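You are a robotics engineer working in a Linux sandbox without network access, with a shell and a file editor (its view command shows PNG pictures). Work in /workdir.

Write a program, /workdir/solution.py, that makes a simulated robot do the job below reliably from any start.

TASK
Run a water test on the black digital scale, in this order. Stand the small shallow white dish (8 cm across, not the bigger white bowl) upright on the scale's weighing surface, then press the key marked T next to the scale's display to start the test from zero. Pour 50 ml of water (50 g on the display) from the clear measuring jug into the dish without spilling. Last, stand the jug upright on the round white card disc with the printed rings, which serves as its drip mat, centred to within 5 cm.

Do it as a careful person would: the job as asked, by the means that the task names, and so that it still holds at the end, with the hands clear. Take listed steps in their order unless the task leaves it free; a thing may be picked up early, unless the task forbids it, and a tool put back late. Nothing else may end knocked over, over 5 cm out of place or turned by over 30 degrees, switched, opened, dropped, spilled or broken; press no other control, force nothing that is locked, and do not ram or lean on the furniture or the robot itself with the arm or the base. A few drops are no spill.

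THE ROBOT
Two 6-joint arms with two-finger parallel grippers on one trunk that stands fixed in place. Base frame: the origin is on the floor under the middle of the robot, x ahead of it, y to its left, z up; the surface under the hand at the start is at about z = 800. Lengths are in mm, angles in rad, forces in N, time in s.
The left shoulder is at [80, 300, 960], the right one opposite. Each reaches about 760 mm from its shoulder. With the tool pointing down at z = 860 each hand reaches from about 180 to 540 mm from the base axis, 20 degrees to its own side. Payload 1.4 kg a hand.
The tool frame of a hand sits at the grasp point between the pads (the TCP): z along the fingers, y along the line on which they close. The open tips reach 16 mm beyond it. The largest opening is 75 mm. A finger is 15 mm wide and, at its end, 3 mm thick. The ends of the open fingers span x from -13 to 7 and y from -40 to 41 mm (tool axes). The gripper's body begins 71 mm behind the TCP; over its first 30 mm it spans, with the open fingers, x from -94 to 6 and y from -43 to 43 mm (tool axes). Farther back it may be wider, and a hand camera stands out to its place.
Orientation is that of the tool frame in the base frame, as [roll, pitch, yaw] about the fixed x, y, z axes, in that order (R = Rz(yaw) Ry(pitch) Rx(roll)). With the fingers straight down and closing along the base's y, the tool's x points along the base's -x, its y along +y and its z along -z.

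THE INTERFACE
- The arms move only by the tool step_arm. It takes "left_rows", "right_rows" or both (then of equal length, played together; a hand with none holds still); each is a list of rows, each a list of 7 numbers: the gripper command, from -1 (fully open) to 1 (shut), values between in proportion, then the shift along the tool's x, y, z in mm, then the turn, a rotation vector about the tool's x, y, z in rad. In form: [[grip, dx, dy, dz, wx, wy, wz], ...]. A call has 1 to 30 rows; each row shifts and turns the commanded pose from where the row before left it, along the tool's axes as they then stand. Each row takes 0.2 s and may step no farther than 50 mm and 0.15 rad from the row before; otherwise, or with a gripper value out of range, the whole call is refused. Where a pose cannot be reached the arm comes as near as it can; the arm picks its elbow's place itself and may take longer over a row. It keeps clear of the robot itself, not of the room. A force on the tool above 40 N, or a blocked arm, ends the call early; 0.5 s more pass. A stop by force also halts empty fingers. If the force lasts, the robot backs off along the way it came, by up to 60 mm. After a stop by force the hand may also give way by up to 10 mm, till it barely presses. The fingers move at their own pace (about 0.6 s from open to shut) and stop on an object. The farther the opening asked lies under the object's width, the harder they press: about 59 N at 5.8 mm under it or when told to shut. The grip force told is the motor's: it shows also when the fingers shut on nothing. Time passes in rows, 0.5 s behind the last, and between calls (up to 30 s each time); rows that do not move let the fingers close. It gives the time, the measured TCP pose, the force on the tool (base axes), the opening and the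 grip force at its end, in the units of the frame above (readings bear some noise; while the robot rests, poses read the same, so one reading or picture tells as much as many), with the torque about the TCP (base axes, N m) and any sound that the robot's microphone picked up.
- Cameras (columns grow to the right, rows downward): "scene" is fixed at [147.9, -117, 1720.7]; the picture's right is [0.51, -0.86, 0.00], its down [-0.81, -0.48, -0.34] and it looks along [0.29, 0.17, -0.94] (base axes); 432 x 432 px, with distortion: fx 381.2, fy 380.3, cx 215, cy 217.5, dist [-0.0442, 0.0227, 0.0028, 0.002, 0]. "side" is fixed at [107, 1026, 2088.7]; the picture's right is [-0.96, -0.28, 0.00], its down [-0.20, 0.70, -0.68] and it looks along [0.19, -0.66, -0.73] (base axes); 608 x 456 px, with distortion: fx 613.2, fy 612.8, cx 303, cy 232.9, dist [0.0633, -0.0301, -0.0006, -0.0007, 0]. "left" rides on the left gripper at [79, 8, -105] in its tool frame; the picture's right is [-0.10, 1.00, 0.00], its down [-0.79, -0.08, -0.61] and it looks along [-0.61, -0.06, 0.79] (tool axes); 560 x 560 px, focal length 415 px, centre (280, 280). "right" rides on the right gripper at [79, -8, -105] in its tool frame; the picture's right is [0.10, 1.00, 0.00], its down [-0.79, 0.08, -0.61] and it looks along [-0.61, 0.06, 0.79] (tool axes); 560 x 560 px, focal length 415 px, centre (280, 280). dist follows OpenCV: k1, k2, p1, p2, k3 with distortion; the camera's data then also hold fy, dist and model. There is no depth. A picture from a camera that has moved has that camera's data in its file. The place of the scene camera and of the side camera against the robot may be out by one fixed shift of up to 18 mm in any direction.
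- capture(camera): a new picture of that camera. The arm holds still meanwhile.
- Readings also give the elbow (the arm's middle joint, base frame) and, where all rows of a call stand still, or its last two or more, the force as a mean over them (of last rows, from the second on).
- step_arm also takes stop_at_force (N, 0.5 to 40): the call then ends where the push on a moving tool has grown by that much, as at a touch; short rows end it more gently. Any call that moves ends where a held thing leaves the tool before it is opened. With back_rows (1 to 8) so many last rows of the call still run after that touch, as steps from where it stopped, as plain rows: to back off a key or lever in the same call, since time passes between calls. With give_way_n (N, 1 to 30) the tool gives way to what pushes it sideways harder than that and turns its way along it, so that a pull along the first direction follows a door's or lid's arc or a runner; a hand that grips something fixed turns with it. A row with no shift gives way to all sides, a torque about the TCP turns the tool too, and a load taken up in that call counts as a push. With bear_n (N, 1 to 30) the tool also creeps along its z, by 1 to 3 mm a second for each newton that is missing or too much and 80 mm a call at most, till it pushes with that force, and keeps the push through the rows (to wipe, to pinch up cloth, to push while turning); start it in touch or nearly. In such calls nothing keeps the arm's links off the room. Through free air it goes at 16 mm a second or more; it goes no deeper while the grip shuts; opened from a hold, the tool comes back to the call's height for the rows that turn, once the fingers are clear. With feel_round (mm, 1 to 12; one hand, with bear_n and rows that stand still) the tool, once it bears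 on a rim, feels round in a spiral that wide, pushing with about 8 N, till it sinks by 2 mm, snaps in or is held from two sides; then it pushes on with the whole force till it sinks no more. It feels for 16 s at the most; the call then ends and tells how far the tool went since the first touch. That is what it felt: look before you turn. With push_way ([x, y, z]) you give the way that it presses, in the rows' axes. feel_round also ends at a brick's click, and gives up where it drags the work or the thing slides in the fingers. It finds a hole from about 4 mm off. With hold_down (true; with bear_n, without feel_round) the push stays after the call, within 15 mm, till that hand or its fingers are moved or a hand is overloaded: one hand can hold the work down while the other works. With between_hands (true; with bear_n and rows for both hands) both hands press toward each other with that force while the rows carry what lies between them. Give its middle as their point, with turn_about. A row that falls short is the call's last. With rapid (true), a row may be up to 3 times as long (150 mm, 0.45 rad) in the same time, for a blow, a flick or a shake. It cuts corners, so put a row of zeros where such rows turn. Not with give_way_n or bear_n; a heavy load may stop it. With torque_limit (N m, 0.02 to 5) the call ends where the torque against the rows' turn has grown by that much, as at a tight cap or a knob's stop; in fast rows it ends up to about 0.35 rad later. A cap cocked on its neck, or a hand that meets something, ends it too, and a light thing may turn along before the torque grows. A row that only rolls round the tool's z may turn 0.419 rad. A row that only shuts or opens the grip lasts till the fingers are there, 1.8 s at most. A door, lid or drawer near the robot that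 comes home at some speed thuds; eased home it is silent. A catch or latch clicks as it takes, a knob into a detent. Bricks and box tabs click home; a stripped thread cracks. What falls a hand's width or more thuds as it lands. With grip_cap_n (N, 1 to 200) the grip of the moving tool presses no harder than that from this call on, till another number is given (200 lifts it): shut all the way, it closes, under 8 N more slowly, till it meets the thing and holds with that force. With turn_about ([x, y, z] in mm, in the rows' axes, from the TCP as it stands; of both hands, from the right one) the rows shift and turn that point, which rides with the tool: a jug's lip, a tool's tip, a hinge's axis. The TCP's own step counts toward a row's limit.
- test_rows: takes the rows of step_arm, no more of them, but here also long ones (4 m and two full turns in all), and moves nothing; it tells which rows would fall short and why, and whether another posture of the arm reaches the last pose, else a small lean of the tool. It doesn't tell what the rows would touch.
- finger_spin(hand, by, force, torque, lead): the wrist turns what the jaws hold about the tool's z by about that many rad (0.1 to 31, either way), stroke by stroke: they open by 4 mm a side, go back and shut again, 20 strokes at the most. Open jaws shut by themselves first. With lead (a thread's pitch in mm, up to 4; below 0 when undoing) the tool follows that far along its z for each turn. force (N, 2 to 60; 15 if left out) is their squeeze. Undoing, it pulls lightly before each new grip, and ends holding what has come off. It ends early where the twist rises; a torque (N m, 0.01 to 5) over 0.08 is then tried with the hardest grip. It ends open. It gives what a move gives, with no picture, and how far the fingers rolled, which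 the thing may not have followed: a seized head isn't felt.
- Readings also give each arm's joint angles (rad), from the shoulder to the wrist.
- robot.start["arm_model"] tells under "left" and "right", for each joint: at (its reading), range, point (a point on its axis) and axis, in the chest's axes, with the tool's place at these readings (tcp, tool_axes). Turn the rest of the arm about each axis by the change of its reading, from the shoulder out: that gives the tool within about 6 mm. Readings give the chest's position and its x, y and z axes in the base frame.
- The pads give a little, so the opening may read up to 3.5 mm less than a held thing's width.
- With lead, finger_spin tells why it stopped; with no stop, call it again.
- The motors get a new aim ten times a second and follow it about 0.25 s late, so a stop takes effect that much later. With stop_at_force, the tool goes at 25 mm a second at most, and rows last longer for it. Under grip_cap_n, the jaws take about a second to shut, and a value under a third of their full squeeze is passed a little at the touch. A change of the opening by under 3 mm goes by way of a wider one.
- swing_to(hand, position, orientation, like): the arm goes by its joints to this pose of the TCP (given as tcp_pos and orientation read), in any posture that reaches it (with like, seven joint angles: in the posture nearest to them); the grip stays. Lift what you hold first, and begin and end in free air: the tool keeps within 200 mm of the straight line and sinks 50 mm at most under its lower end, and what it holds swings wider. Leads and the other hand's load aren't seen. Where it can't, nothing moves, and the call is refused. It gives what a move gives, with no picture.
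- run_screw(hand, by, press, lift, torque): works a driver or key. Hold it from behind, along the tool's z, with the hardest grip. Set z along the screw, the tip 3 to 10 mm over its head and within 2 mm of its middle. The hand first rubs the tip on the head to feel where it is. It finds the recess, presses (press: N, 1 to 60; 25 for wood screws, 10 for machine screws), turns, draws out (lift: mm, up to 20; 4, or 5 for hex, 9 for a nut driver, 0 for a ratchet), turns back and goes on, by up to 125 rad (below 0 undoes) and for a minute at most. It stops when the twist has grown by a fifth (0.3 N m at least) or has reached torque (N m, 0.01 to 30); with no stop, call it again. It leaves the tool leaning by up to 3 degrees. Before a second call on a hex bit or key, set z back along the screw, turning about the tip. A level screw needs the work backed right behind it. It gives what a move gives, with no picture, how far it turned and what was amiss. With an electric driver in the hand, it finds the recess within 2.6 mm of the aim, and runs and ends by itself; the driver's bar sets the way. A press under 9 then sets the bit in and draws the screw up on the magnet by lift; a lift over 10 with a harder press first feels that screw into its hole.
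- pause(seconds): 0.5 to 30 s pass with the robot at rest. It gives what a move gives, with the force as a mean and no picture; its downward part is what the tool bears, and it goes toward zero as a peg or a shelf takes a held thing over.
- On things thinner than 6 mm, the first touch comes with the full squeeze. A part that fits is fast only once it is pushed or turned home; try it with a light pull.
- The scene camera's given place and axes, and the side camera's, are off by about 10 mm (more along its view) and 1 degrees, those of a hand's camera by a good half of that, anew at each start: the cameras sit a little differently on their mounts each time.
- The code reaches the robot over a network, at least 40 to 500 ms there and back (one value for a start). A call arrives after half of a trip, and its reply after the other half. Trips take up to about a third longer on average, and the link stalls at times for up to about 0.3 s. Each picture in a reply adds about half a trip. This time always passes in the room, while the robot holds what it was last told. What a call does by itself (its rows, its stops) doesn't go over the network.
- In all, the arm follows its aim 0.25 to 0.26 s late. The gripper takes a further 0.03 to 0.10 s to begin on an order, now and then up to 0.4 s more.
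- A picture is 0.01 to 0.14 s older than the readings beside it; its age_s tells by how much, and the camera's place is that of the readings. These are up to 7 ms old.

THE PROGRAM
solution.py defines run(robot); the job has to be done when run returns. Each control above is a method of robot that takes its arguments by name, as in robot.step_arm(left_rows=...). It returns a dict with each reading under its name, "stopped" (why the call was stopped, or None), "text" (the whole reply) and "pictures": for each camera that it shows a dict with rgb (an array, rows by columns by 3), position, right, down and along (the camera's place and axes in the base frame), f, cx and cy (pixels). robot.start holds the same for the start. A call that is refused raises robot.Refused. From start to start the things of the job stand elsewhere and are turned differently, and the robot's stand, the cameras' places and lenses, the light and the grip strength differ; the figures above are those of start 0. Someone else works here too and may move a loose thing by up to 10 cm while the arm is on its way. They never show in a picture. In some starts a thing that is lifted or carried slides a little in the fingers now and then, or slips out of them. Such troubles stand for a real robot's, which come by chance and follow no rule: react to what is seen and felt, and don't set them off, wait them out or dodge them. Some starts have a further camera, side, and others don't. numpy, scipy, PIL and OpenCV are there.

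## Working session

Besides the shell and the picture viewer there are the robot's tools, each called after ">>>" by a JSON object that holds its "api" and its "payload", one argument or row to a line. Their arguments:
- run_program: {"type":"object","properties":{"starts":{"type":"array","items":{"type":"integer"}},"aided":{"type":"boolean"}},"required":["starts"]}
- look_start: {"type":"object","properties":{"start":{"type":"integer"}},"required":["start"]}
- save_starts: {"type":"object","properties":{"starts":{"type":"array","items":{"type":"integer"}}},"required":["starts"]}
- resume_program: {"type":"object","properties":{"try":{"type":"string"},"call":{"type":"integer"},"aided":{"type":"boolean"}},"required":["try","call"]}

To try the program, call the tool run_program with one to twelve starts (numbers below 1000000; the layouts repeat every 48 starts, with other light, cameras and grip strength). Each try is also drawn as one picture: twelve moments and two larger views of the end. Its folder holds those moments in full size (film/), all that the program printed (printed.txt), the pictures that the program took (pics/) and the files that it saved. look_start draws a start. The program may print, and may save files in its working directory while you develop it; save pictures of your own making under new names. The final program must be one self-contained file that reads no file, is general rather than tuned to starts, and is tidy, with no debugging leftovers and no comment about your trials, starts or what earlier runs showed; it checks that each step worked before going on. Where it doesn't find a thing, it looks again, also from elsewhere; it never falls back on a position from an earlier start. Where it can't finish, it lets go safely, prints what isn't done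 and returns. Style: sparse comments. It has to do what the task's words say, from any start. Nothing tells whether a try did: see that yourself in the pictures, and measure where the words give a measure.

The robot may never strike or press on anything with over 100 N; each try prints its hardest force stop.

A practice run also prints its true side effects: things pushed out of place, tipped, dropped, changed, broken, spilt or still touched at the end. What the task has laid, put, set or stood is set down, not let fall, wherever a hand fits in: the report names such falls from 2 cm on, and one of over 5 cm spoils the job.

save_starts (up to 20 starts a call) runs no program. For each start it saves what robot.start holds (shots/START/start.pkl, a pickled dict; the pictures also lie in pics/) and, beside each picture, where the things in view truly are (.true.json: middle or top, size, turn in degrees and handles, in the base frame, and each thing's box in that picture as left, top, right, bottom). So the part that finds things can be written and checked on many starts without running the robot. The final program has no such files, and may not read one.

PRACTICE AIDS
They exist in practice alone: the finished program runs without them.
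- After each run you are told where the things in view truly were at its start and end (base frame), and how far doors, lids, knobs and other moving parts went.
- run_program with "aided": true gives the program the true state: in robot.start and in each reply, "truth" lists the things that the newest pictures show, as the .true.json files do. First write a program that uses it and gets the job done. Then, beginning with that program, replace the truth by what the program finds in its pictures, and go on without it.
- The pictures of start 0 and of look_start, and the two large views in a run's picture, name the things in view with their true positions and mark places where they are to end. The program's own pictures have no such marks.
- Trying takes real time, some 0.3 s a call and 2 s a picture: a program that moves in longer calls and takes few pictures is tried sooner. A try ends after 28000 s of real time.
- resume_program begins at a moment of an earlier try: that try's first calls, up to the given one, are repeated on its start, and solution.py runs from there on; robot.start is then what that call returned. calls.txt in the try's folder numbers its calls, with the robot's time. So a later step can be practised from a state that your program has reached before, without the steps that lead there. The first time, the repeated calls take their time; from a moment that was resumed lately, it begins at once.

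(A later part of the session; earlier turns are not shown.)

```bash
cd /workdir; cat dev/parts/g_job.py
```

```text
# ---------------------------------------------------------------- the job

TARGET = 50  # g
HANDLE_GRIP = shift(Jug.HANDLE, -3, 84) @ pointing(90, 14)
TILTS = np.array([0, 15, 30, 42, 52, 62])


def pouring_pose(spot, azimuth, tilt):
    """Jug pose with the spout toward `azimuth`; the lip is over `spot` from 40 degrees of tilt on."""
    pose = turn(Z, np.asarray(azimuth) + 180) @ shift(55 * np.clip(1 - tilt / 40, 0, 1)) @ turn(Y, -tilt)
    pose = shift(*np.moveaxis(spot, -1, 0)) @ pose @ shift(*-Jug.LIP)
    pose[..., 2, 3] += spot[..., 2] + 13 - apply(pose, (-Jug.foot, 0, 0))[..., 2]
    return pose


class Job(Worker):
    def __init__(self, robot):
        super().__init__(robot)
        self.display = None

    def prepare(self):
        for arm in self.arms.values():
            if arm is self.left and arm.joints[0] > 5:
                arm.follow(arm.sweep(arm.aim, forward(arm.shoulder, arm.joints * [0, 1, 1, 1, 1, 0])))
            arm.line(*[arm.raised(arm.aim, z) for z in np.linspace(arm.aim[2, 3], 1040, 7)[1:]])
            arm.follow(arm.sweep(arm.aim, forward(arm.shoulder, PARK)))
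        self.survey(calibrate=True)

    # dish

    def plan_pour(self, centre):
        """Rating, lip position and spout direction for pouring into a dish standing at `centre`."""
        arm = self.right
        azimuth, short = grid(heading(centre - arm.shoulder) + np.arange(35, 91, 5), (3, 9, 15))
        spots = centre - apply(turn(Z, azimuth), (1, 0, 0)) * short[:, None]
        tools = np.stack([pouring_pose(spots, azimuth, tilt) @ HANDLE_GRIP for tilt in TILTS])
        rating = np.minimum(arm.room(tools).min(0), 10) - short / 2 - np.abs(azimuth - 80) / 30
        return max(zip(rating, spots, azimuth), key=lambda plan: plan[0])

    def dish_spot(self):
        """The pan's middle, or as near to it as the right arm can pour."""
        spots = apply(self.scale.pose @ shift(*Scale.PAN), grid(*[range(-27, 28, 9)] * 2, [0]).T)
        middle = apply(self.scale.pose, Scale.PAN)
        return max(spots, key=lambda spot: self.plan_pour(spot)[0] - norm(spot - middle) / 4)

    def dish_on_pan(self):
        return np.abs(apply(inv(self.scale.pose), origin(self.dish.pose)) - Scale.PAN).max() < 36

    def dish_landing(self, spot):
        """Dish pose at the spot, leaning back on its foot no more than the arm's reach demands."""
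        arm = self.left
        yaw, lean = grid(range(-15, 16, 15), range(0, 33, 2))
        poses = shift(*spot) @ turn(Z, heading(spot - arm.shoulder) + yaw)
        poses = poses @ shift(-Dish.foot) @ turn(Y, -lean) @ shift(Dish.foot)
        return poses[np.argmax(10 * np.minimum(arm.room(shift(z=22) @ poses @ arm.grip), 2) - lean - np.abs(yaw) / 15)]

    def place_dish(self):
        arm = self.left
        for _ in range(3):
            self.locate(arm, self.dish)
            if self.dish_on_pan():
                return
            dish = origin(self.dish.pose)
            down, yaw = grid(range(76, 50, -6), range(-60, 61, 15))
            grips = shift(-38, 0, 25) @ pointing(0, down, 90)
            poses = shift(*dish) @ turn(Z, heading(dish - arm.shoulder) + yaw)
            choice = best(self.rate_grip(arm, self.dish, poses, grips) + down / 2 - np.abs(yaw) / 20, "take the dish")
            self.dish.pose, spot = poses[choice], self.dish_spot()
            self.grasp(arm, self.dish, grips[choice], arm)
            self.carry(arm, shift(z=18) @ self.dish_landing(spot))
            self.measure_grip(arm, arm.look())
            self.set_down(arm, self.dish_landing(spot))
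        raise Failure("the dish does not stay on the pan")

    # display

    def watch(self, *others):
        """Points the left camera at the display, the dish and any other points."""
        arm = self.left
        window = apply(self.scale.pose, Scale.WINDOW[::4, 0])
        arm.opening = FULL_GAP
        points = np.vstack([window, apply(self.dish.pose, Dish.RIM[::8, 0]), *others])
        poses, rating = self.viewpoints(arm, points, 330 if others else 260, self.things)
        sight = origin(poses @ arm.mount) - window.mean(0)
        rating += np.minimum(sight[:, Z] / norm(sight, axis=1) ** 2 * 4000, 10)
        pixels = arm.view.lens(apply(inv(poses @ arm.mount), window))
        rating[np.any((pixels < 20) | (pixels > [540, 200]), (1, 2))] -= 20
        self.travel(arm, poses[best(rating, "watch the display")])
        view = arm.look()
        self.display, score = self.scale.search([view], origin(self.scale.pose), (16, 16), self.level(self.scale))
        if score < self.scale.least:
            self.locate(arm, self.scale, 2)
            raise Failure("the scale is not where it was")
        return view

    def weigh(self):
        for _ in range(3):
            view = self.left.look(0)
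            self.display = self.scale.refine([view], self.display, self.scale.slides, [(0.7, 0.3)])[0]
            grams = self.scale.read(view, self.display)
            if grams is not None:
                return grams
        raise Failure("the display cannot be read")

    def tare(self):
        arm = self.left
        self.watch()
        for depth in (9, 12, 15):
            self.scale.pose = self.display
            key = apply(self.scale.pose, Scale.KEY)
            azimuth, down = grid(heading(key - arm.shoulder) + np.arange(-30, 31, 10), range(70, 35, -8))
            touches = shift(*key) @ pointing(azimuth, down) @ shift(z=-TIP)
            arm.opening = 0
            rating = merit(arm.room(shift(z=60) @ touches), self.clearance(arm, touches, [self.scale]))
            touch = touches[best(rating + down / 8, "reach the T key")]
            self.travel(arm, shift(z=60) @ touch)
            arm.line(shift(z=9) @ touch, pace=12)
            arm.settle()
            for height in range(3, -depth - 1, -3):
                arm.line(shift(z=height) @ touch)
                if "click" in arm.reply["text"]:
                    break
            arm.line(shift(z=60) @ touch, pace=15)
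            self.watch()
            if min(abs(self.weigh()) for _ in range(2)) == 0:
                return
        raise Failure("the display does not go to zero")

    # jug

    def resting_places(self):
        """Jug poses on free wood from which the handle can be taken, with their ratings."""
        arm = self.right
        x, y, yaw = grid(range(400, 681, 20), range(-420, -59, 20), range(-110, -49, 15))
        spots = shift(x, y, TABLE)
        spots = spots @ turn(Z, heading(origin(spots) - arm.shoulder) + yaw)
        spots = spots[(x > self.bench.front + 75) & (arm.room(spots @ HANDLE_GRIP) > 2)]
        gaps = self.bench.distance(apply(spots, self.jug.hull() * [1, 1, 0]), [self.jug]).min(1)
        spots, gaps = spots[gaps > 10], gaps[gaps > 10]
        detour = norm(origin(spots) - origin(self.scale.pose), axis=1)
        return spots, self.rate_grip(arm, self.jug, spots, HANDLE_GRIP) + np.minimum(gaps, 30) / 5 - detour / 60

    def shift_jug(self, spots, rating):
        """Carries the jug by its rim to the best of the spots, or turns it part of the way."""
        arm, start = self.right, self.jug.pose
        rating = rating - norm(origin(spots) - origin(start), axis=1) / 40
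        spots, rating = (values[np.argsort(-rating)[:80]] for values in (spots, rating))
        around, facing, down = grid([*range(45, 140, 15), *range(-135, -40, 15)], (90, -90), (80, 70, 60))
        grips = turn(Z, around) @ shift(Jug.radius - 2, 0, 128) @ pointing(facing, down)
        taking = self.rate_grip(arm, self.jug, start, grips) + down / 10
        grips, taking = grips[taking > -np.inf], taking[taking > -np.inf]
        best(np.r_[taking, -np.inf], "take the jug by its rim")
        yaw = heading(start[:3, 0])
        for share in (1, 0.6, 0.3):
            turns = np.add.outer([0, 360, -360], wrap(heading(spots[:, :3, 0]) - yaw)).ravel() * share
            goals = shift(*np.tile(origin(spots), (3, 1)).T) @ turn(Z, yaw + turns)
            total = np.tile(rating, 3)[:, None] + taking - np.abs(turns)[:, None] / 40
            for part in np.linspace(0, 1, 7):
                way = shift(*(origin(start) + (origin(goals) - origin(start)) * part + [0, 0, 25]).T)
                total[arm.room((way @ turn(Z, yaw + turns * part))[:, None] @ grips) < 3] = -np.inf
            total[np.abs(turns) > 178] = -np.inf
            order = np.argsort(-total, axis=None)[:300]
            goal, grip = np.unravel_index(order, total.shape)
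            total = total[goal, grip] + self.rate_grip(arm, self.jug, goals[goal], grips[grip])
            if total.max() > -np.inf:
                break
        choice = best(total, "move the jug")
        self.grasp(arm, self.jug, grips[grip[choice]], self.left)
        self.set_down(arm, goals[goal[choice]])

    def take_jug(self):
        """Takes the jug by its handle, first standing it where that can be done."""
        arm = self.right
        for _ in range(4):
            self.park(self.left)
            self.locate(arm, self.jug, 2)
            if self.rate_grip(arm, self.jug, self.jug.pose, HANDLE_GRIP) > 9:
                return self.grasp(arm, self.jug, HANDLE_GRIP, self.left)
            self.shift_jug(*self.resting_places())
        raise Failure("the jug's handle stays out of reach")

    def pour(self):
        arm = self.right
        if not arm.held:
            self.take_jug()
        _, spot, azimuth = self.plan_pour(origin(self.dish.pose))
        self.carry(arm, pouring_pose(spot, azimuth, 0))
        arm.planned = [pouring_pose(spot, azimuth, tilt) @ arm.grip for tilt in TILTS]
        view = self.watch(apply(pouring_pose(spot, azimuth, 40), self.jug.hull()[12::2]))
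        arm.planned = []
        if not self.spot(self.dish, [view], 40) or not self.dish_on_pan():
            raise Failure("the dish is no longer on the pan")
        _, spot, azimuth = self.plan_pour(origin(self.dish.pose))

        def tip(*tilts):
            arm.follow([pouring_pose(spot, azimuth, tilt) @ arm.grip for tilt in tilts])

        for tilts in (range(0, 21, 2), range(22, 39, 2)):
            self.measure_grip(arm, self.left.look(0))
            tip(*tilts)
            arm.settle(2, 2)
        self.measure_grip(arm, self.left.look(0))
        tilt = 40
        try:
            grams = self.weigh()
            for _ in range(4):
                if grams < TARGET - 1:
                    tilt = self.dose(tip, tilt, grams)
                    arm.hold(8)
                    grams = np.median([self.weigh() for _ in range(3)])
        finally:
            tip(*range(38, -1, -2))
        print(f"poured {grams:.0f} g")

    def dose(self, tip, tilt, start):
        """Tips the jug just so far that the water keeps trickling, and back in time."""
        readings = []
        while tilt < 75:
            tip(tilt)
            grams = self.weigh()
            readings = readings[-3:] + [(self.right.reply["clock"], grams)]
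            rate = max(np.polyfit(*np.transpose(readings), 1)[0], 0) if len(readings) > 1 else 0
            if grams + 1.3 * rate >= TARGET - 0.3:
                tip(tilt - 2.5, tilt - 5)
                return tilt - 3
            wanted = np.clip((TARGET - grams) / 8, 0.5, 2.5)
            if grams < start + 2:
                tilt += 0.8 if start < 20 else 0.3
            elif rate < 0.7 * wanted:
                tilt += 0.25
            elif rate > 1.5 * wanted + 0.3:
                tilt -= 0.3
        raise Failure("the jug gives no more water")

    def disc_places(self):
        """Jug poses on the disc that can be reached with the handle held, with their ratings."""
        arm, disc = self.right, origin(self.disc.pose)
        outward = heading(disc - arm.shoulder)
        off, yaw = grid((0, -10, 10, -20, 20, -30), range(-150, -39, 10))
        spots = shift(*disc) @ turn(Z, outward) @ shift(off, 0, self.disc.height) @ turn(Z, yaw)
        gaps = self.bench.distance(apply(spots, self.jug.hull()), [self.jug, self.disc]).min(1)
        return spots, self.rate_grip(arm, self.jug, spots, HANDLE_GRIP) + np.minimum(gaps, 12) - np.abs(off) / 2

    def stand_jug(self):
        arm = self.right
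        if not arm.held:
            self.take_jug()
        self.spot(self.disc, self.inspect(self.left, self.disc, 1))
        self.park(self.left)
        spots, rating = self.disc_places()
        self.set_down(arm, spots[best(rating, "stand the jug on the disc")])
        self.spot(self.disc, self.locate(arm, self.jug, 2))
        if norm((origin(self.jug.pose) - origin(self.disc.pose))[:2]) > 38:
            raise Failure("the jug is not on the disc")

    def let_go(self):
        """Sets down whatever a hand still holds and opens it."""
        for arm in self.arms.values():
            if arm.held and arm.gap > 1.5:
                if arm.held is self.jug and arm.grip[2, 2] > -0.5:
                    spots, rating = self.resting_places()
                    self.set_down(arm, spots[np.argmax(rating)])
                else:
                    self.set_down(arm, arm.taken_from)
            elif arm.held:
                self.release(arm, shift(*origin(arm.held.pose)[:2], TABLE))


def run(robot):
    job = Job(robot)
    steps = [(job.prepare, "finding the things"), (job.place_dish, "standing the dish on the scale"),
             (job.tare, "pressing T"), (job.pour, "pouring 50 g"), (job.stand_jug, "standing the jug on its mat")]
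    for _ in range(8):
        try:
            job.let_go()
            while steps:
                steps[0][0]()
                steps.pop(0)
            break
        except (Failure, robot.Refused) as trouble:
            print(f"{steps[0][1]}: {trouble}")
    job.let_go()
    for arm in job.arms.values():
        job.park(arm)
    print("not done: " + ", ".join(name for _, name in steps) if steps else "done")
```

```bash
cd /workdir; cat dev/parts/a_geometry.py dev/parts/b_arm.py dev/parts/e_bench.py
```

```text
"""Water test: stand the dish on the scale, tare, pour 50 g from the jug, stand the jug on its mat.

Lengths are in mm and poses are 4 x 4 matrices. The left arm handles the dish and the key and
watches the pour; the right arm handles the jug.
"""
import itertools

import cv2
import numpy as np
from numpy.linalg import inv, norm
from scipy.optimize import least_squares
from scipy.spatial import cKDTree
from scipy.spatial.transform import Rotation

TABLE = 800.0
X, Y, Z = 0, 1, 2


class Failure(Exception):
    """A step that cannot be completed."""


# ---------------------------------------------------------------- geometry

def shift(x=0.0, y=0.0, z=0.0):
    x, y, z = np.broadcast_arrays(x, y, z)
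    pose = np.tile(np.eye(4), x.shape + (1, 1))
    pose[..., :3, 3] = np.stack([x, y, z], -1)
    return pose


def turn(axis, degrees):
    angle = np.radians(np.asarray(degrees, float))
    i, j = (axis + 1) % 3, (axis + 2) % 3
    pose = np.tile(np.eye(4), angle.shape + (1, 1))
    pose[..., i, i] = pose[..., j, j] = np.cos(angle)
    pose[..., j, i], pose[..., i, j] = np.sin(angle), -np.sin(angle)
    return pose


def twist(step):
    """Pose from a shift and a rotation vector in degrees."""
    pose = shift(*step.T[:3])
    pose[..., :3, :3] = Rotation.from_rotvec(step[..., 3:], degrees=True).as_matrix()
    return pose


def rotvec(pose):
    return Rotation.from_matrix(pose[..., :3, :3]).as_rotvec()


def origin(pose):
    return pose[..., :3, 3]


def heading(vector):
    return np.degrees(np.arctan2(vector[..., 1], vector[..., 0]))


def wrap(degrees):
    return (degrees + 180) % 360 - 180


def apply(pose, points):
    points = np.asarray(points, float)
    if points.ndim == 1:
        return pose[..., :3, :3] @ points + origin(pose)
    return points @ np.swapaxes(pose[..., :3, :3], -1, -2) + origin(pose)[..., None, :]


def pointing(azimuth, down, roll=0.0):
    """Tool orientation with the fingers toward an azimuth, `down` degrees below the horizon."""
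    return turn(Z, azimuth) @ turn(Y, 90 + np.asarray(down)) @ turn(Z, roll)


def between(a, b, share):
    pose = a @ twist(np.r_[0, 0, 0, np.degrees(rotvec(inv(a) @ b)) * share])
    pose[:3, 3] = origin(a) + (origin(b) - origin(a)) * share
    return pose


def straight(stations, pace):
    """Poses along straight lines through the stations, at most `pace` apart."""
    poses = []
    for a, b in zip(stations, stations[1:]):
        count = int(max(norm(origin(b) - origin(a)), 280 * norm(rotvec(inv(a) @ b))) / pace) + 1
        poses += [between(a, b, (k + 1) / count) for k in range(count)]
    return np.array(poses)


def prism(beside, above):
    """Distance to an upright prism, from the distances to its outline and its top."""
    return np.hypot(np.maximum(beside, 0), np.maximum(above, 0)) + np.minimum(np.maximum(beside, above), 0)


def grid(*axes):
    return np.array(list(itertools.product(*axes)), float).T


def circle(radius, z, degrees=np.arange(0, 360, 10)):
    angle = np.radians(degrees)
    return np.column_stack([radius * np.cos(angle), radius * np.sin(angle), z + 0 * angle])


# ---------------------------------------------------------------- arms

SIDE = {"left": 1, "right": -1}
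JOINT_AXES = [Z, Y, Y, Y, X, Z]
LINKS = [(20, 0, 0), (0, 0, 264), (-60, 0, 245), (0, 0, 74), (0, 0, 0), (44, 0, 166.3)]
JOINT_LOW = np.degrees([-2.58, -1.535, 0.035, -1.535, -1.535, -2.059])
JOINT_HIGH = np.degrees([2.58, 2.059, 3.054, 1.535, 1.535, 2.059])
LINK_WEIGHTS = [(1, (0, 0, 130), 12.8), (2, (-40, 0, 130), 8.8), (3, (0, 0, 50), 3.9),
                (4, (-20, 0, 0), 3.4), (5, (10, 0, 80), 6.9)]  # link, place, N
SOFTNESS = np.degrees(1 / np.array([80, 80, 80, 10, 10, 10]))  # degrees per N m, seen by the motors
FLEX = np.array([0, 0.06, 0.25, 0.1, 0.6, 0.1])  # degrees per N m, not seen by the motors
FRICTION = np.array([0.17, 0.46, 0.53, 0.34, 0.33, 0.32])  # degrees
BACKLASH = np.array([0.15, 0.11, 0.03, 0.0, 0.06, 0.01])
SHOULDER = {hand: np.array([60.0, 300.0 * side, 960.0]) for hand, side in SIDE.items()}
HOME = np.array([0, 26.8, 93.3, 60, 0, 0])
FULL_GAP = 75.0
TIP = 16.0


def chain(shoulder, joints):
    """Frames of the six joints, then of the tool."""
    pose, frames = shift(*shoulder), []
    for k, link in enumerate(LINKS):
        frames.append(pose @ turn(JOINT_AXES[k], joints[..., k]))
        pose = frames[-1] @ shift(*link)
    return frames + [pose]


def forward(shoulder, joints):
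    return chain(shoulder, joints)[-1]


def solve(shoulder, pose):
    """Joint angles for tool poses, and the room left to the limits (below 0: out of reach)."""
    wrist = apply(pose, np.negative(LINKS[5])) - shoulder
    yaw = heading(wrist)
    axes = turn(Z, -yaw) @ pose
    pitch = (np.arctan2(axes[..., 0, 2], axes[..., 2, 2]) + 0.6) % (2 * np.pi) - 0.6
    out = norm(wrist[..., :2], axis=-1) - LINKS[0][0] - LINKS[3][2] * np.sin(pitch)
    up = wrist[..., 2] - LINKS[3][2] * np.cos(pitch)
    upper, fore, span = LINKS[1][2], norm(LINKS[2]), np.hypot(out, up)
    bend = np.arccos(np.clip((span ** 2 - upper ** 2 - fore ** 2) / (2 * upper * fore), -1, 1))
    lift = np.arctan2(out, up) - np.arctan2(fore * np.sin(bend), upper + fore * np.cos(bend))
    elbow = bend - np.arctan2(LINKS[2][0], LINKS[2][2])
    joints = np.degrees(np.stack([
        np.radians(yaw), lift, elbow, pitch - lift - elbow,
        np.arcsin(np.clip(-axes[..., 1, 2], -1, 1)),
        np.arctan2(axes[..., 1, 0], axes[..., 1, 1])], -1))
    room = np.minimum(joints - JOINT_LOW, JOINT_HIGH - joints).min(-1)
    return joints, np.minimum(room, (upper + fore - span) / 2)


def gravity_torque(frames, weights):
    torque = np.zeros(6)
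    for link, place, weight in weights:
        for k in range(min(link + 1, 6)):
            lever = (apply(frames[link], place) - origin(frames[k])) / 1000
            axis = frames[k][:3, JOINT_AXES[k]]
            torque[k] += weight * (lever[0] * axis[1] - lever[1] * axis[0])
    return torque


def hand_parts(gap):
    """Corners of the two fingers and of the gripper's body, in the tool frame."""
    outline = [(3, 17, 3), (-9, 17, 3), (3, -5, 7), (-29, -5, 7), (3, -20, 12), (-43, -20, 12),
               (3, -50, 30), (-72, -50, 30), (-95, -55, 12)]
    finger = np.array([(x, gap / 2 + y, z) for x, z, thick in outline for y in (0, thick)])
    return finger, finger * [1, -1, 1], grid((-105, -50, 6), (-55, 0, 55), (-55, -90)).T


def camera_pose(position, right, down, along):
    pose = shift(*position)
    pose[:3, :3] = Rotation.from_matrix(np.column_stack([right, down, along])).as_matrix()
    return pose


def nominal_mount(hand):
    s = SIDE[hand]
    return camera_pose((79, 7.8 * s, -105.2), (-0.0985 * s, 0.9951, 0),
                       (-0.7875, -0.078 * s, -0.6115), (-0.6085, -0.0602 * s, 0.7913))


def true_geometry(hand, errors):
    """Shoulder, joint offsets and camera mount. The offsets leave the TCP in place near HOME."""
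    drift = origin(forward(SHOULDER[hand], HOME + errors[:6]) - forward(SHOULDER[hand], HOME))
    return SHOULDER[hand] - drift + errors[12:], errors[:6], nominal_mount(hand) @ twist(errors[6:12])


class Arm:
    """One arm. Poses are true ones: joint offsets, sag and friction are allowed for here."""

    HOME_TORQUE = gravity_torque(chain(np.zeros(3), HOME), LINK_WEIGHTS)

    def __init__(self, robot, hand):
        self.robot, self.hand, self.reply = robot, hand, robot.start
        self.shoulder, self.offset, self.mount = true_geometry(hand, np.zeros(15))
        self.trim, self.sense, self.bend = np.zeros((3, 6))
        self.aim = self.sent = self.reading()
        self.wanted = self.joints
        self.opening = FULL_GAP
        self.weight, self.weight_at = 0.0, np.zeros(3)
        self.held = self.grip = self.taken_from = self.view = None
        self.planned = []

    def reading(self):
        pose = shift(*self.reply[self.hand + "_tcp_pos"])
        pose[:3, :3] = Rotation.from_euler("xyz", self.reply[self.hand + "_orientation"]).as_matrix()
        return pose

    @property
    def gap(self):
        return self.reply[self.hand + "_finger_gap"]

    @property
    def joints(self):
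        return solve(SHOULDER[self.hand], self.reading())[0] + self.bend + self.offset

    @property
    def pose(self):
        return forward(self.shoulder, self.joints)

    def solve(self, pose):
        return solve(self.shoulder, pose)[0]

    def room(self, pose):
        return solve(self.shoulder, pose)[1]

    def adopt(self, errors):
        joints = self.solve(self.aim) - self.offset
        self.shoulder, self.offset, self.mount = true_geometry(self.hand, errors)
        self.aim = forward(self.shoulder, joints + self.offset)

    def forearm(self, poses):
        return apply(chain(self.shoulder, self.solve(poses))[2], np.linspace((-60, 0, 0), LINKS[2], 5))

    def spheres(self, poses, opening=None):
        """Centres and radii that outline the hand, its camera and the forearm."""
        corners = np.vstack(hand_parts(opening or self.opening))
        bulk = np.array([(*origin(self.mount) + [2, 0, -9], 17), (45, 0, -114, 10), (10, 0, -114, 12),
                         (-44, 0, -120, 32), (-44, 0, -166, 40), (-90, 0, -166, 40)])
        centres = np.concatenate([apply(poses, np.vstack([corners, bulk[:, :3]])), self.forearm(poses)], -2)
        return centres, np.r_[np.zeros(len(corners)), bulk[:, 3], np.full(5, 40.0)]

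    def skeleton(self, poses):
        points = [(0, 0, -20), (-45, 0, -75), (50, 0, -110), (-44, 0, -166)]
        if self.held:
            points.append(apply(inv(self.grip), (0, 0, 0.7 * self.held.height)))
        return np.concatenate([apply(poses, points), self.forearm(poses)], -2)

    def command(self, pose, weight):
        """The pose to ask for so that the tool truly gets to `pose`."""
        joints = self.solve(pose)
        frames = chain(self.shoulder, joints)
        load = gravity_torque(frames, [(6, self.weight_at, weight)])
        wanted = joints - self.offset + self.trim
        self.sense = np.clip(self.sense + (wanted - self.wanted) / 0.2, -1, 1)
        self.wanted = wanted
        self.bend = FLEX * (load + gravity_torque(frames, LINK_WEIGHTS) - self.HOME_TORQUE) - BACKLASH * self.sense
        asked = wanted - self.bend - SOFTNESS * load + FRICTION * self.sense
        return forward(SHOULDER[self.hand], np.clip(asked, JOINT_LOW + [1, 1, 16, 0.5, 0.5, 0.5], JOINT_HIGH - 0.5))

    def follow(self, poses, weight=None, **options):
        """Plays one row a pose, easing the load over to `weight`."""
        weights = np.linspace(self.weight, self.weight if weight is None else weight, len(poses) + 1)
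        rows = []
        for pose, load in zip(poses, weights[1:]):
            command = self.command(pose, load)
            step = inv(self.sent) @ command
            count = int(max(norm(origin(step)) / 48, norm(rotvec(step)) / 0.145)) + 1
            stations = [between(self.sent, command, k / count) for k in range(count + 1)]
            for step in inv(stations[:-1]) @ stations[1:]:
                rows.append([1 - 2 * self.opening / FULL_GAP, *origin(step).tolist(), *rotvec(step).tolist()])
            self.sent = command
        self.aim, self.weight = poses[-1], weights[-1]
        if self.held:
            self.held.pose = self.aim @ inv(self.grip)
        for first in range(0, len(rows), 30):
            self.reply = self.robot.step_arm(**{self.hand + "_rows": rows[first:first + 30]}, **options)
            if self.reply["stopped"]:
                self.sent, self.aim, self.trim = self.reading(), self.pose, np.zeros(6)
                raise Failure(f"the {self.hand} arm was stopped: {self.reply['stopped']}")

    def hold(self, rows=2, **options):
        self.follow([self.aim] * rows, **options)

    def set_opening(self, opening, rows=4, **options):
        self.opening = opening
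        self.hold(rows, **options)

    def line(self, *targets, pace=25.0, **options):
        self.follow(straight([self.aim, *targets], pace), **options)

    def sweep(self, *stations):
        """Tool poses on the way through the stations, with the joints turning evenly."""
        poses = []
        for a, b in zip(stations, stations[1:]):
            start, end = self.solve(a), self.solve(b)
            count = int(np.max(np.abs(end - start) / [4, 4, 4, 6, 6, 7])) + 1
            poses += list(forward(self.shoulder, np.linspace(start, end, count + 1)[1:]))
        return np.array(poses)

    def correct(self):
        self.trim = np.clip(self.trim + 0.7 * (self.solve(self.aim) - self.joints), -3, 3)

    def settle(self, tolerance=1.5, tries=4):
        for _ in range(tries):
            if norm(origin(self.pose) - origin(self.aim)) < tolerance:
                break
            self.correct()
            self.hold(1)

    def look(self, rest=2):
        if rest:
            self.hold(rest)
        self.view = View(self.robot.capture(camera=self.hand)["pictures"][self.hand], self)
        return self.view

    def raised(self, pose, height):
        """The pose at another height, leaning outward no more than the wrist needs."""
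        outward = turn(Z, heading(origin(pose) - self.shoulder))
        options = outward @ turn(Y, -np.arange(0.0, 70.0, 2.0)) @ inv(outward) @ pose
        options[:, :3, 3] = *origin(pose)[:2], height
        return options[np.argmax(np.minimum(self.room(options), 4))]



# ---------------------------------------------------------------- bench

class Bench:
    """Where there is bare wood, and how far a point is from whatever stands about."""

    STEP = 4.0
    AREA = sheet(shift(550, 0, TABLE), 400, 640, STEP)

    def __init__(self, things):
        self.things = things
        self.bare = np.zeros(self.AREA.shape[:2], bool)
        self.front = self.clutter = None

    def map(self, views):
        for view in views:
            self.bare |= bare_wood(view, self.AREA)
        middle = np.abs(self.AREA[0, :, Y]) < 350
        self.front = self.AREA[self.bare[:, middle].mean(1) > 0.6, 0, X].min()
        for thing in self.things:
            self.bare |= thing.outline(apply(inv(thing.pose), self.AREA)) < 20 + 0.25 * thing.height
        taken = np.uint8(~self.bare & (self.AREA[..., X] > self.front + 20))
        taken = cv2.morphologyEx(taken, cv2.MORPH_OPEN, np.ones((3, 3), np.uint8))
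        inside, outside = (cv2.distanceTransform(mask, cv2.DIST_L2, 5) for mask in (taken, 1 - taken))
        self.clutter = (outside - inside) * self.STEP

    def distance(self, points, skip=()):
        """Unknown things are taken to be low, except far out to the left, where tall ones stand."""
        beside = sample(self.clutter, (self.AREA[0, 0, 1::-1] - points[..., 1::-1]) / self.STEP)
        above = points[..., Z] - TABLE
        nearest = np.minimum(prism(beside, above - 55), prism(np.maximum(beside, 390 - points[..., Y]), above - 280))
        for thing in self.things:
            if thing not in skip:
                nearest = np.minimum(nearest, thing.distance(points))
        return nearest
```

```bash
cd /workdir; cat dev/parts/f_robot.py dev/parts/d_things.py | cut -c1-220
```

```text
# ---------------------------------------------------------------- looking, moving, gripping

PARK = np.array([0, -45, 108, 78, 0, 0.0])
SURVEY = [(300, 290, 1060, 0, 78, 0), (330, 250, 1070, -35, 70, -85), (380, 270, 1060, -5, 62, -25),
          (470, 230, 1060, -25, 55, 10), (400, 150, 1050, -55, 62, -20), (430, 150, 1050, 0, 62, 100),
          (330, 170, 1060, -25, 72, 65)]  # x, y, z, azimuth, down, roll of the left hand
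ARMS_APART = 150.0


def best(scores, what):
    if np.max(scores) == -np.inf:
        raise Failure("there is no room to " + what)
    return np.argmax(scores)


def merit(room, clearance, least=5.0):
    """Rates ways by their room to the joint limits and their clearance."""
    return np.where((room > 1) & (clearance > least), np.minimum(room, 10) + np.minimum(clearance, 30) / 3, -np.inf)


class Worker:
    """The skills that the job is built from."""

    def __init__(self, robot):
        self.robot = robot
        self.arms = {hand: Arm(robot, hand) for hand in SIDE}
        self.left, self.right = self.arms.values()
        self.things = self.scale, self.dish, self.disc, self.jug = Scale(), Dish(), Disc(), Jug()
        self.bench = Bench(self.things)

    def other(self, arm):
        return self.right if arm is self.left else self.left

    def apart(self, arm, points):
        other = self.other(arm)
        taken = other.skeleton(np.array([other.aim, *other.planned])).reshape(-1, 3)
        return cKDTree(taken).query(points)[0].min(-1)

    def clearance(self, arm, poses, skip=(), opening=None):
        centres, radii = arm.spheres(poses, opening)
        gaps = np.minimum(self.bench.distance(centres, skip), centres[..., Z] - TABLE + 8) - radii
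        return np.minimum(gaps.min(-1), self.apart(arm, arm.skeleton(poses)) - ARMS_APART)

    def travel(self, arm, goal):
        """Moves the empty hand by the lowest way that keeps clear."""
        routes = [arm.sweep(arm.aim, goal)]
        for height in (950, 1000, 1040, 1080):
            stops = [arm.raised(pose, max(height, pose[2, 3])) for pose in (arm.aim, goal)]
            routes.append(arm.sweep(arm.aim, *stops, goal))
        routes.append(arm.sweep(arm.aim, stops[0], forward(arm.shoulder, PARK), stops[1], goal))
        ends = self.clearance(arm, np.array([arm.aim, goal]))
        margins = []
        for route in routes:
            away = norm(origin(route)[:, None] - origin(np.array([arm.aim, goal])), axis=-1)
            needed = np.minimum((ends - 3 + 0.15 * away).min(1), 35)
            margins.append(min(np.min(self.clearance(arm, route) - needed), 0))
        arm.follow(routes[np.argmax(margins)])

    def park(self, arm):
        arm.opening = FULL_GAP
        if np.abs(arm.solve(arm.aim) - PARK).max() > 3:
            self.travel(arm, forward(arm.shoulder, PARK))

    def level(self, thing):
        def height(x, y):
            if thing is not self.dish:
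                return TABLE
            on_scale = self.scale.outline(apply(inv(self.scale.pose), np.stack([x, y, 0 * x], -1))) < 0
            return TABLE + self.scale.height * on_scale
        return height

    def survey(self, calibrate=False):
        """Looks the whole bench over with all cameras and finds the things that are not held."""
        views, arms = [], [arm for arm in self.arms.values() if not arm.held]
        for arm in arms:
            side = SIDE[arm.hand]
            for x, y, z, azimuth, down, roll in SURVEY:
                pose = shift(x, y * side, z) @ pointing(azimuth * side, down, roll * side)
                if self.apart(arm, arm.skeleton(pose)) > ARMS_APART:
                    arm.follow(arm.sweep(arm.aim, pose))
                    views.append(arm.look())
            arm.follow(arm.sweep(arm.aim, forward(arm.shoulder, PARK)))
        if calibrate:
            calibration = Calibration(self.arms)
            for view in views:
                calibration.add(view)
            for hand, arm in self.arms.items():
                calibration.tips[hand] = fingertip_pixels([view for view in views if view.arm is arm])
            calibration.fit()
        overview = View(self.robot.capture(camera="scene")["pictures"]["scene"])
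        for thing in self.things:
            if not any(arm.held is thing for arm in self.arms.values()):
                self.find(thing, views, overview)
        self.bench.map(views + [overview])

    def find(self, thing, views, overview):
        whole, level = ((550, 0), (320, 520)), self.level(thing)
        hint, hint_score = thing.search([overview], *whole, level)
        pose, score = thing.search(views, origin(hint), (56, 56), level)
        if score < thing.least:
            pose, score = thing.search(views, *whole, level)
        thing.pose = hint if score < min(thing.least, hint_score) else pose

    def viewpoints(self, arm, points, distance, skip):
        """Free hand poses whose camera takes in the points, with their ratings."""
        target = (points.min(0) + points.max(0)) / 2
        azimuth, down, roll, stretch, row = grid(range(-75, 76, 15), range(35, 90, 10), range(-105, 106, 35),
                                                 (0.85, 1, 1.2, 1.5, 1.9, 2.4), (0.25, 0.38))
        poses = pointing(heading(target - arm.shoulder) + azimuth, down, roll)
        rays = np.column_stack([0 * row, -row, 1 + 0 * row]) * (distance * stretch)[:, None]
        poses[:, :3, 3] = target - apply(poses @ arm.mount, rays[:, None])[:, 0]
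        free = finger_mask(arm.mount, FULL_GAP, arm.view.lens, arm.view.free.shape)
        free = cv2.erode(free, np.ones((31, 31), np.uint8), borderValue=0)
        shown = sample(free, arm.view.lens(apply(inv(poses @ arm.mount), points))).mean(-1)
        keep = (arm.room(poses) > 2) & (shown > 0.6)
        poses, shown, stretch = poses[keep], shown[keep], stretch[keep]
        eyes = origin(poses @ arm.mount)
        sight = np.linspace(eyes, target, 10, axis=1)[:, 1:-2]
        hidden = np.minimum(self.bench.distance(sight, skip).min(1), self.apart(arm, sight) - 60) < 20
        elevation = np.degrees(np.arcsin((eyes - target)[:, Z] / norm(eyes - target, axis=1)))
        rating = (merit(arm.room(poses), self.clearance(arm, poses), 20) / 10 + 12 * shown - 3 * stretch - 4 * hidden
                  - np.abs(elevation - 52) / 12 - np.abs(arm.solve(poses) - arm.joints).max(1) / 150)
        return poses, rating

    def inspect(self, arm, thing, count):
        """Pictures of a thing from `count` sides, taken from above the height of the jug."""
        points, views = apply(thing.pose, thing.hull()), []
        arm.opening = FULL_GAP
        for _ in range(count):
            poses, rating = self.viewpoints(arm, points, 270 + 0.6 * thing.height, [thing])
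            lowest = np.min(arm.spheres(poses)[0][..., Z], axis=1)
            rating -= np.clip(TABLE + self.jug.height + 30 - lowest, 0, None) / 8
            for view in views:
                rating += np.minimum(norm(origin(poses @ arm.mount) - origin(view.camera), axis=1), 220) / 50
            self.travel(arm, poses[best(rating, "look at the " + thing.name)])
            views.append(arm.look())
        return views

    def spot(self, thing, views, reach=128):
        """Updates a thing's pose if the pictures show it near where it was."""
        pose, score = thing.search(views, origin(thing.pose), (reach, reach), self.level(thing))
        if score >= thing.least:
            thing.pose = pose
        return score >= thing.least

    def locate(self, arm, thing, count=1):
        """Finds a thing afresh from close by; if it is not near, anywhere on the bench."""
        for _ in range(5):
            last, views = origin(thing.pose), self.inspect(arm, thing, count)
            if self.spot(thing, views):
                if norm(origin(thing.pose) - last) < 40:
                    return views
            elif count < 3:
                count = 3
            else:
                for idle in self.arms.values():
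                    if not idle.held:
                        self.park(idle)
                self.survey()
        raise Failure(f"the {thing.name} cannot be found")

    def confirm(self, arm, thing, expected, tolerance):
        """Checks from where the hand is that a thing has stayed; returns its pose as seen."""
        pose, score = thing.refine([arm.look(rest=0)], expected, thing.slides)
        if score < 0.8 * thing.least or norm(origin(pose) - origin(expected)) > tolerance:
            raise Failure(f"the {thing.name} is not where it was")
        return pose

    def approach(self, grip):
        """Tool poses in the thing's frame: two places to look from, then the grip."""
        if np.all(grip[..., 2, 2] < -0.5):
            return [grip @ shift(z=-125), grip @ shift(z=-55), grip]
        return [shift(y=-70, z=100) @ grip @ turn(Y, 25), shift(y=-45) @ grip, grip]

    def rate_grip(self, arm, thing, poses, grips):
        tools = np.stack([poses @ stage for stage in (*self.approach(grips), shift(z=22) @ grips)])
        skip = [thing, self.scale if thing is self.dish else self.disc]
        return merit(arm.room(tools).min(0), self.clearance(arm, tools, skip, thing.opening).min(0))

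    def grasp(self, arm, thing, grip, watcher):
        """Closes in by stages, and backs out if the watcher's camera misses the thing at any of them."""
        far, near, _ = self.approach(grip)
        arm.opening = thing.opening
        self.travel(arm, thing.pose @ far)
        if watcher is not arm:
            arm.planned = [thing.pose @ near, thing.pose @ grip]
            self.inspect(watcher, thing, 1)
            arm.planned = []
        way_back, seen = [], thing.pose
        try:
            for stage in (far, between(far, near, 0.5), near, between(near, grip, 0.5), grip):
                if way_back:
                    arm.line(thing.pose @ stage, pace=12)
                way_back.insert(0, arm.aim)
                if watcher is not arm:
                    seen = self.confirm(watcher, thing, seen, 16 if stage is far else 9)
                elif stage is not grip:
                    thing.pose = self.confirm(arm, thing, thing.pose, 16)
        except Failure:
            arm.line(*way_back, pace=15)
            raise
        arm.settle()
        arm.held, arm.grip, arm.taken_from = thing, grip, thing.pose
        arm.set_opening(0, 7, grip_cap_n=thing.squeeze)
        self.check_grip(arm)
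        if watcher is not arm:
            self.park(watcher)
        arm.weight_at = apply(inv(grip), thing.weight_at)
        arm.hold(5, weight=thing.weight)

    def check_grip(self, arm):
        if not 1.5 < arm.gap < 20:
            raise Failure(f"the {arm.held.name} is not in the hand")

    def measure_grip(self, arm, view):
        """Finds how the held thing truly hangs in the hand."""
        thing = arm.held
        pose, score = thing.fit([view], arm.pose @ inv(arm.grip), origin(arm.grip), np.array(thing.play))
        if score > thing.least:
            arm.grip = inv(pose) @ arm.pose

    def carry(self, arm, goal):
        """Takes the held thing to a pose, no higher than it has to go."""
        thing, routes = arm.held, []
        ends = [arm.aim @ inv(arm.grip), goal]
        for height in TABLE + np.array([20, 32, 50, 75, 110, 175]):
            stops = [shift(z=max(height - end[2, 3], 0)) @ end for end in ends]
            poses = straight(stops, 15)
            clearance = min(self.bench.distance(apply(poses, thing.hull()), [thing]).min(),
                            self.clearance(arm, poses @ arm.grip, [thing]).min())
            routes.append((min(clearance, 12) + 10 * min(arm.room(poses @ arm.grip).min(), 0), stops))
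        stops = max(routes, key=lambda route: route[0])[1]
        arm.follow(np.concatenate([straight([ends[0], stops[0]], 6), straight(stops, 13),
                                   straight([stops[1], goal], 6)]) @ arm.grip)
        self.check_grip(arm)

    def set_down(self, arm, spot):
        self.carry(arm, shift(z=14) @ spot)
        arm.settle(2, 2)
        arm.line(shift(z=-2) @ spot @ arm.grip, pace=4)
        arm.hold(5, weight=0)
        self.release(arm, spot)

    def release(self, arm, spot):
        far, near, _ = self.approach(arm.grip)
        thing, frame = arm.held, arm.aim @ inv(arm.grip)
        thing.pose, arm.held, arm.weight = spot, None, 0.0
        arm.set_opening(thing.opening, 5, grip_cap_n=200)
        arm.follow(np.concatenate([straight([arm.aim, frame @ near], 10), straight([frame @ near, frame @ far], 25)]))

# ---------------------------------------------------------------- things
# An edge is three points: one on it, one further along it, and one on the side that is higher
# in the thing's colour mix.

PALE = (-0.7, 0.0, 1.0)
BRIGHT = (0.5, 0.5, 0.0)
DIGITS = (  # 0 to 9 in the display's typeface, as 22 rows of 16 bits
    "000003c00ff01ff83c383c3c381c781c781e781e781e781e781e781e781c381c381c3c3c1e780ff007e00000",
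    "0000000007c00fc03fc039c021c001c001c001c001c001c001c001c001c001c001c001c003fc3ffe3ffe0000",
    "000007c01ff83ffc3c3c381c001c001c003c007c00f801f003e007c00f001e003c003c007ffc7ffe7ffc0000",
    "000003801ff03ff83c7c783c003c003c003c00f803e003e003f8003c001c001e781e783c3e7c3ff80ff00000",
    "0000000000f801f801f803f803f807380e380e381c38383838387078707e7fff7fff00380038003800380000",
    "00001fc03ffc3ff83c0038003800380039e03ff83ffc3c3c001e001e001e001e301e783c3c7c1ff80ff00000",
    "000003800ff01ff83e3c3c183800780078007bf07ff87e7c783c781e781e781e381e3c3c1e7c1ff807f00000",
    "00007fc07ffc7ffc003c003c0038007000f000e001e001c003c003800780078007000f000f000f000f000000",
    "000003801ff03ff83c3c783c781c383c383c1ff80ff01ff03c3c781c781e781e781e781e3c3c3ff80ff00000",
    "000007c01ff03ff83c78783c781c781c781c781e783e3efe1ffe0f9c001c001c003c38383ef81ff00fe00000",
)
GLYPHS = [cv2.resize(np.float32(bits), (48, 66)) for bits in
          np.unpackbits(np.frombuffer(bytes.fromhex("".join(DIGITS)), np.uint8)).reshape(10, 22, 16)]


def polyline(points, inside):
    points = np.asarray(points, float)
    middles = (points[1:] + points[:-1]) / 2
    return np.stack([middles, points[1:], middles + inside(middles)], 1)


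def ring(radius, z, sign=1, count=36):
    return polyline(circle(radius, z, np.linspace(0, 360, count + 1)), lambda p: p * [-0.05 * sign, -0.05 * sign, 0])


def rectangle(x, half_x, half_y, z, sign, counts):
    edges = []
    for side in (1, -1):
        edges.append(polyline(np.linspace((side * half_x, -0.9 * half_y, z), (side * half_x, 0.9 * half_y, z),
                                          counts[0] + 1), lambda p: np.array([-side * sign, 0, 0])))
        edges.append(polyline(np.linspace((-0.9 * half_x, side * half_y, z), (0.9 * half_x, side * half_y, z),
                                          counts[1] + 1), lambda p: np.array([0, -side * sign, 0])))
    return np.vstack(edges) + [x, 0, 0]


def flanks(low, high, radii, eye, count, widen=1.0):
    """The two outline edges of a cone, widened along y, as seen from `eye` (one a pose)."""
    low, high, stretch = np.array(low, float), np.array(high, float), np.array([1, widen, 1])
    length = norm(high - low)
    axis, sight = (high - low) / length, eye / stretch - low
    along = (sight @ axis)[:, None]
    distance = norm(sight - along * axis, axis=-1, keepdims=True) + 1e-6
    toward = (sight - along * axis) / distance
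    cosine = np.clip((radii[0] + (radii[1] - radii[0]) * along / length) / distance, -1, 1)
    edges = []
    for side in (1, -1):
        out = cosine * toward + side * np.sqrt(1 - cosine ** 2) * np.cross(axis, toward)
        points = np.linspace(low + out * radii[0], high + out * radii[1], count + 1, axis=1)
        middles = (points[:, 1:] + points[:, :-1]) / 2
        edges.append(np.stack([middles, points[:, 1:], middles - out[:, None]], 2))
    return np.concatenate(edges, 1) * stretch


class Thing:
    """Something with a known outline. Its pose has the origin under its middle."""

    mix, turns = PALE, [0]
    name = height = radius = foot = least = None  # least: the score that counts as seen

    def __init__(self):
        self.pose = None

    def edges(self, eye, detailed):
        raise NotImplementedError

    def outline(self, local):
        return norm(local[..., :2], axis=-1) - self.radius

    def distance(self, points):
        local = apply(inv(self.pose), points)
        return prism(self.outline(local), local[..., 2] - self.height)

    def hull(self):
        angles = np.arange(0, 360, 30)
        return np.vstack([circle(self.foot, 0, angles), circle(self.radius, self.height, angles)])

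    def evidence(self, view, poses, blur_mm, detailed):
        """Summed edge response and the number of edge points in sight, for each pose."""
        camera = view.camera
        edges = self.edges(apply(inv(poses), origin(camera)), detailed)
        local = apply(inv(camera) @ poses, edges.reshape(*edges.shape[:-3], -1, 3))
        point, ahead, inside = np.moveaxis(view.lens(local).reshape(len(poses), -1, 3, 2), 2, 0)
        normal = (ahead - point)[..., ::-1] * [1, -1]
        normal *= (np.sign(np.sum(normal * (inside - point), -1)) / (norm(normal, axis=-1) + 1e-9))[..., None]
        pixels = blur_mm * view.focal[0] / np.median(norm(local[:, 0], axis=-1))
        slope = view.slope(self.mix, 2 ** (np.clip(round(2 * np.log2(pixels)), 0, 7) / 2))
        shown = sample(view.free, point) > 0
        return np.sum(np.sum(sample(slope, point) * normal, -1) * shown, -1), shown.sum(-1), point.shape[1]

    def score(self, views, poses, blur_mm, detailed=True):
        total, shown, count = np.zeros(len(poses)), np.zeros(len(poses)), 1
        for view in views:
            pixels = view.project(apply(poses, (0, 0, self.height / 2)))
            near = np.flatnonzero(np.all(np.abs(pixels - view.centre) < view.centre + 80, -1))
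            for part in np.array_split(near, len(near) // 4000 + 1) if len(near) else []:
                response, seen, count = self.evidence(view, poses[part], blur_mm, detailed)
                total[part] += response
                shown[part] += seen
        return total / np.maximum(shown, 0.7 * count)

    def refine(self, views, pose, moves, stages=((4, 4), (2, 2), (1, 1), (1, 0.3))):
        """Climbs the score; `moves(size)` gives the small motions that are allowed."""
        for blur_mm, size in stages:
            for _ in range(10):
                poses = pose @ moves(size)
                scores = self.score(views, poses, blur_mm)
                pose = poses[np.argmax(scores)]
                if np.argmax(scores) == 0:
                    break
        return pose, (scores.max() + self.score(views, pose[None], 2.5, False)[0]) / 2

    def fit(self, views, pose, pivot, spread):
        """Like refine, for a thing that may also lean about `pivot`: samples ever closer to the best."""
        random, mean, cover = np.random.default_rng(0), np.zeros(6), np.eye(6)
        for blur_mm in (4, 4, 3, 3, 2, 2, 2, 1.4, 1.4, 1, 1, 1):
            steps = random.multivariate_normal(mean, cover, 240)
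            poses = pose @ shift(*pivot) @ twist(steps * spread) @ shift(*-pivot)
            scores = self.score(views, poses, blur_mm)
            best = np.argsort(0.004 * np.sum(steps ** 2, 1) - scores)[:36]
            mean, cover = steps[best].mean(0), 0.7 * np.cov(steps[best].T) + 0.3 * cover
        return poses[best[0]], scores[best[0]]

    def slides(self, size):
        x, y, yaw = grid(*[(0, -size, size)] * 2, (0, -size, size) if len(self.turns) > 1 else (0,))
        return shift(x, y) @ turn(Z, 0.8 * yaw)

    def orient(self, views, pose):
        return pose

    def search(self, views, centre, reach, level):
        """The best match within `reach` (x, y) of `centre`, standing at `level(x, y)`, and its score."""
        x, y, yaw = grid(*(np.arange(-r, r + 1, 8) + c for r, c in zip(reach, centre)), self.turns)
        poses = shift(x, y, level(x, y)) @ turn(Z, yaw)
        scores, found = self.score(views, poses, 5, False), []
        for _ in range(4):
            pose = poses[np.argmax(scores)]
            scores[norm(origin(poses) - origin(pose), axis=-1) < 25] = -1
            found.append(self.refine(views, self.orient(views, pose), self.slides))
        return max(found, key=lambda match: match[1])


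class Dish(Thing):
    name, height, radius, foot, least = "dish", 30.0, 42.0, 26.0, 0.56
    weight, weight_at, opening, squeeze = 0.85, (0, 0, 12), 30.0, 20.0
    play = (5, 5, 5, 6, 6, 1)
    RIM = ring(radius, height - 1, count=48)

    def edges(self, eye, detailed):
        return self.RIM


class Disc(Thing):
    name, height, radius, foot, least = "disc", 2.0, 46.5, 46.5, 0.5
    RINGS = np.vstack([ring(radius, height), ring(15.5, height, -1, 30)])

    def edges(self, eye, detailed):
        return self.RINGS


class Scale(Thing):
    """The display is on the -x side."""

    name, height, least, mix, turns = "scale", 18.0, 0.58, BRIGHT, np.arange(0, 360, 10)
    HALF = np.array([110.0, 84.0])
    PAN, KEY, DISPLAY = np.array([18.0, 0, 18]), np.array([-86.0, -55, 21]), np.array([-85.0, 0, 18])
    WINDOW = rectangle(DISPLAY[0], 12.25, 30.25, height, 1, (10, 6))
    BODY = np.vstack([WINDOW[::2], rectangle(0, *HALF, 12, -1, (5, 6))])

    def edges(self, eye, detailed):
        return self.WINDOW if detailed else self.BODY

    def outline(self, local):
        return prism(*np.moveaxis(np.abs(local[..., :2]) - self.HALF, -1, 0))

    def hull(self):
        return self.BODY[:, 0]

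    def read(self, view, pose):
        """The grams on the display, or None."""
        green = view.colours(sheet(pose @ shift(*self.DISPLAY), 12, 30, 0.25))[0][..., 1] + 1
        ink = 1 - green / cv2.GaussianBlur(cv2.dilate(green, np.ones((25, 25))), (0, 0), 6)
        ink = np.pad(ink[4:-4, 4:-4], 12)
        matches = np.array([cv2.matchTemplate(ink, glyph, cv2.TM_CCOEFF_NORMED)[8:20].max(0) for glyph in GLYPHS])
        for count in (3, 2, 1):
            columns = np.round(65 + 47.6 * (np.arange(count) - (count - 1) / 2)).astype(int)
            scores = np.array([matches[:, column - 6:column + 7].max(1) for column in columns])
            if scores.max(1).min() > 0.78:
                return int("".join(map(str, scores.argmax(1))))
        return None


class Jug(Thing):
    """The handle is on the +x side and the spout on the -x side."""

    name, height, radius, foot, least, mix = "jug", 145.5, 59.5, 50.5, 0.38, (-0.9, 0.0, 1.0)
    weight, weight_at, opening, squeeze = 6.0, (0, 0, 40), 36.0, 200.0
    play = (3, 3, 5, 3, 2.5, 1.5)
    HANDLE = 95.0
    LIP = np.array([-72.0, 0, 145])

    def edges(self, eye, detailed):
        angles = np.arange(0, 361, 6 if detailed else 15)
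        spout = detailed * 12.5 * np.exp(-((angles - 180) / 17.0) ** 2)
        rim = polyline(circle(self.radius + spout, self.height, angles), lambda p: p * [-0.002, -0.002, -0.03])
        foot = polyline(circle(self.foot, 3.5, np.linspace(-70, 70, 13 if detailed else 7)),
                        lambda p: p * [-0.02, -0.02, 0])
        parts = [np.broadcast_to(rim, (len(eye), *rim.shape)),
                 apply(turn(Z, heading(eye)), foot.reshape(-1, 3)).reshape(len(eye), -1, 3, 3),
                 flanks((0, 0, 5), (0, 0, 140), (self.foot, self.radius), eye, 16 if detailed else 8)]
        if detailed:
            parts += [flanks((self.HANDLE, 0, 40), (self.HANDLE, 0, 122), (6.5, 6.5), eye, 10, 1.62),
                      flanks((62, 0, 134), (86, 0, 133), (6.5, 6.5), eye, 5, 1.62)]
        return np.concatenate(parts, 1)

    def outline(self, local):
        along = local[..., 0] - np.clip(local[..., 0], -self.radius, self.HANDLE - 5)
        return np.minimum(super().outline(local), np.hypot(along, local[..., 1]) - 12)

    def hull(self):
        return np.vstack([super().hull(), self.LIP, (self.HANDLE + 7, 0, 35), (self.HANDLE + 7, 0, 138)])

    def slides(self, size):
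        x, y, yaw = grid(*[(0, -size, size)] * 3)
        return shift(x, y) @ turn(Z, 0.8 * yaw)

    def orient(self, views, pose):
        poses = pose @ self.slides(2.5)[::3]
        pose = poses[np.argmax(self.score(views, poses, 2.5, False))]
        poses = pose @ turn(Z, np.arange(0, 360, 2.5))
        return poses[np.argmax(self.score(views, poses, 2.5))]
```

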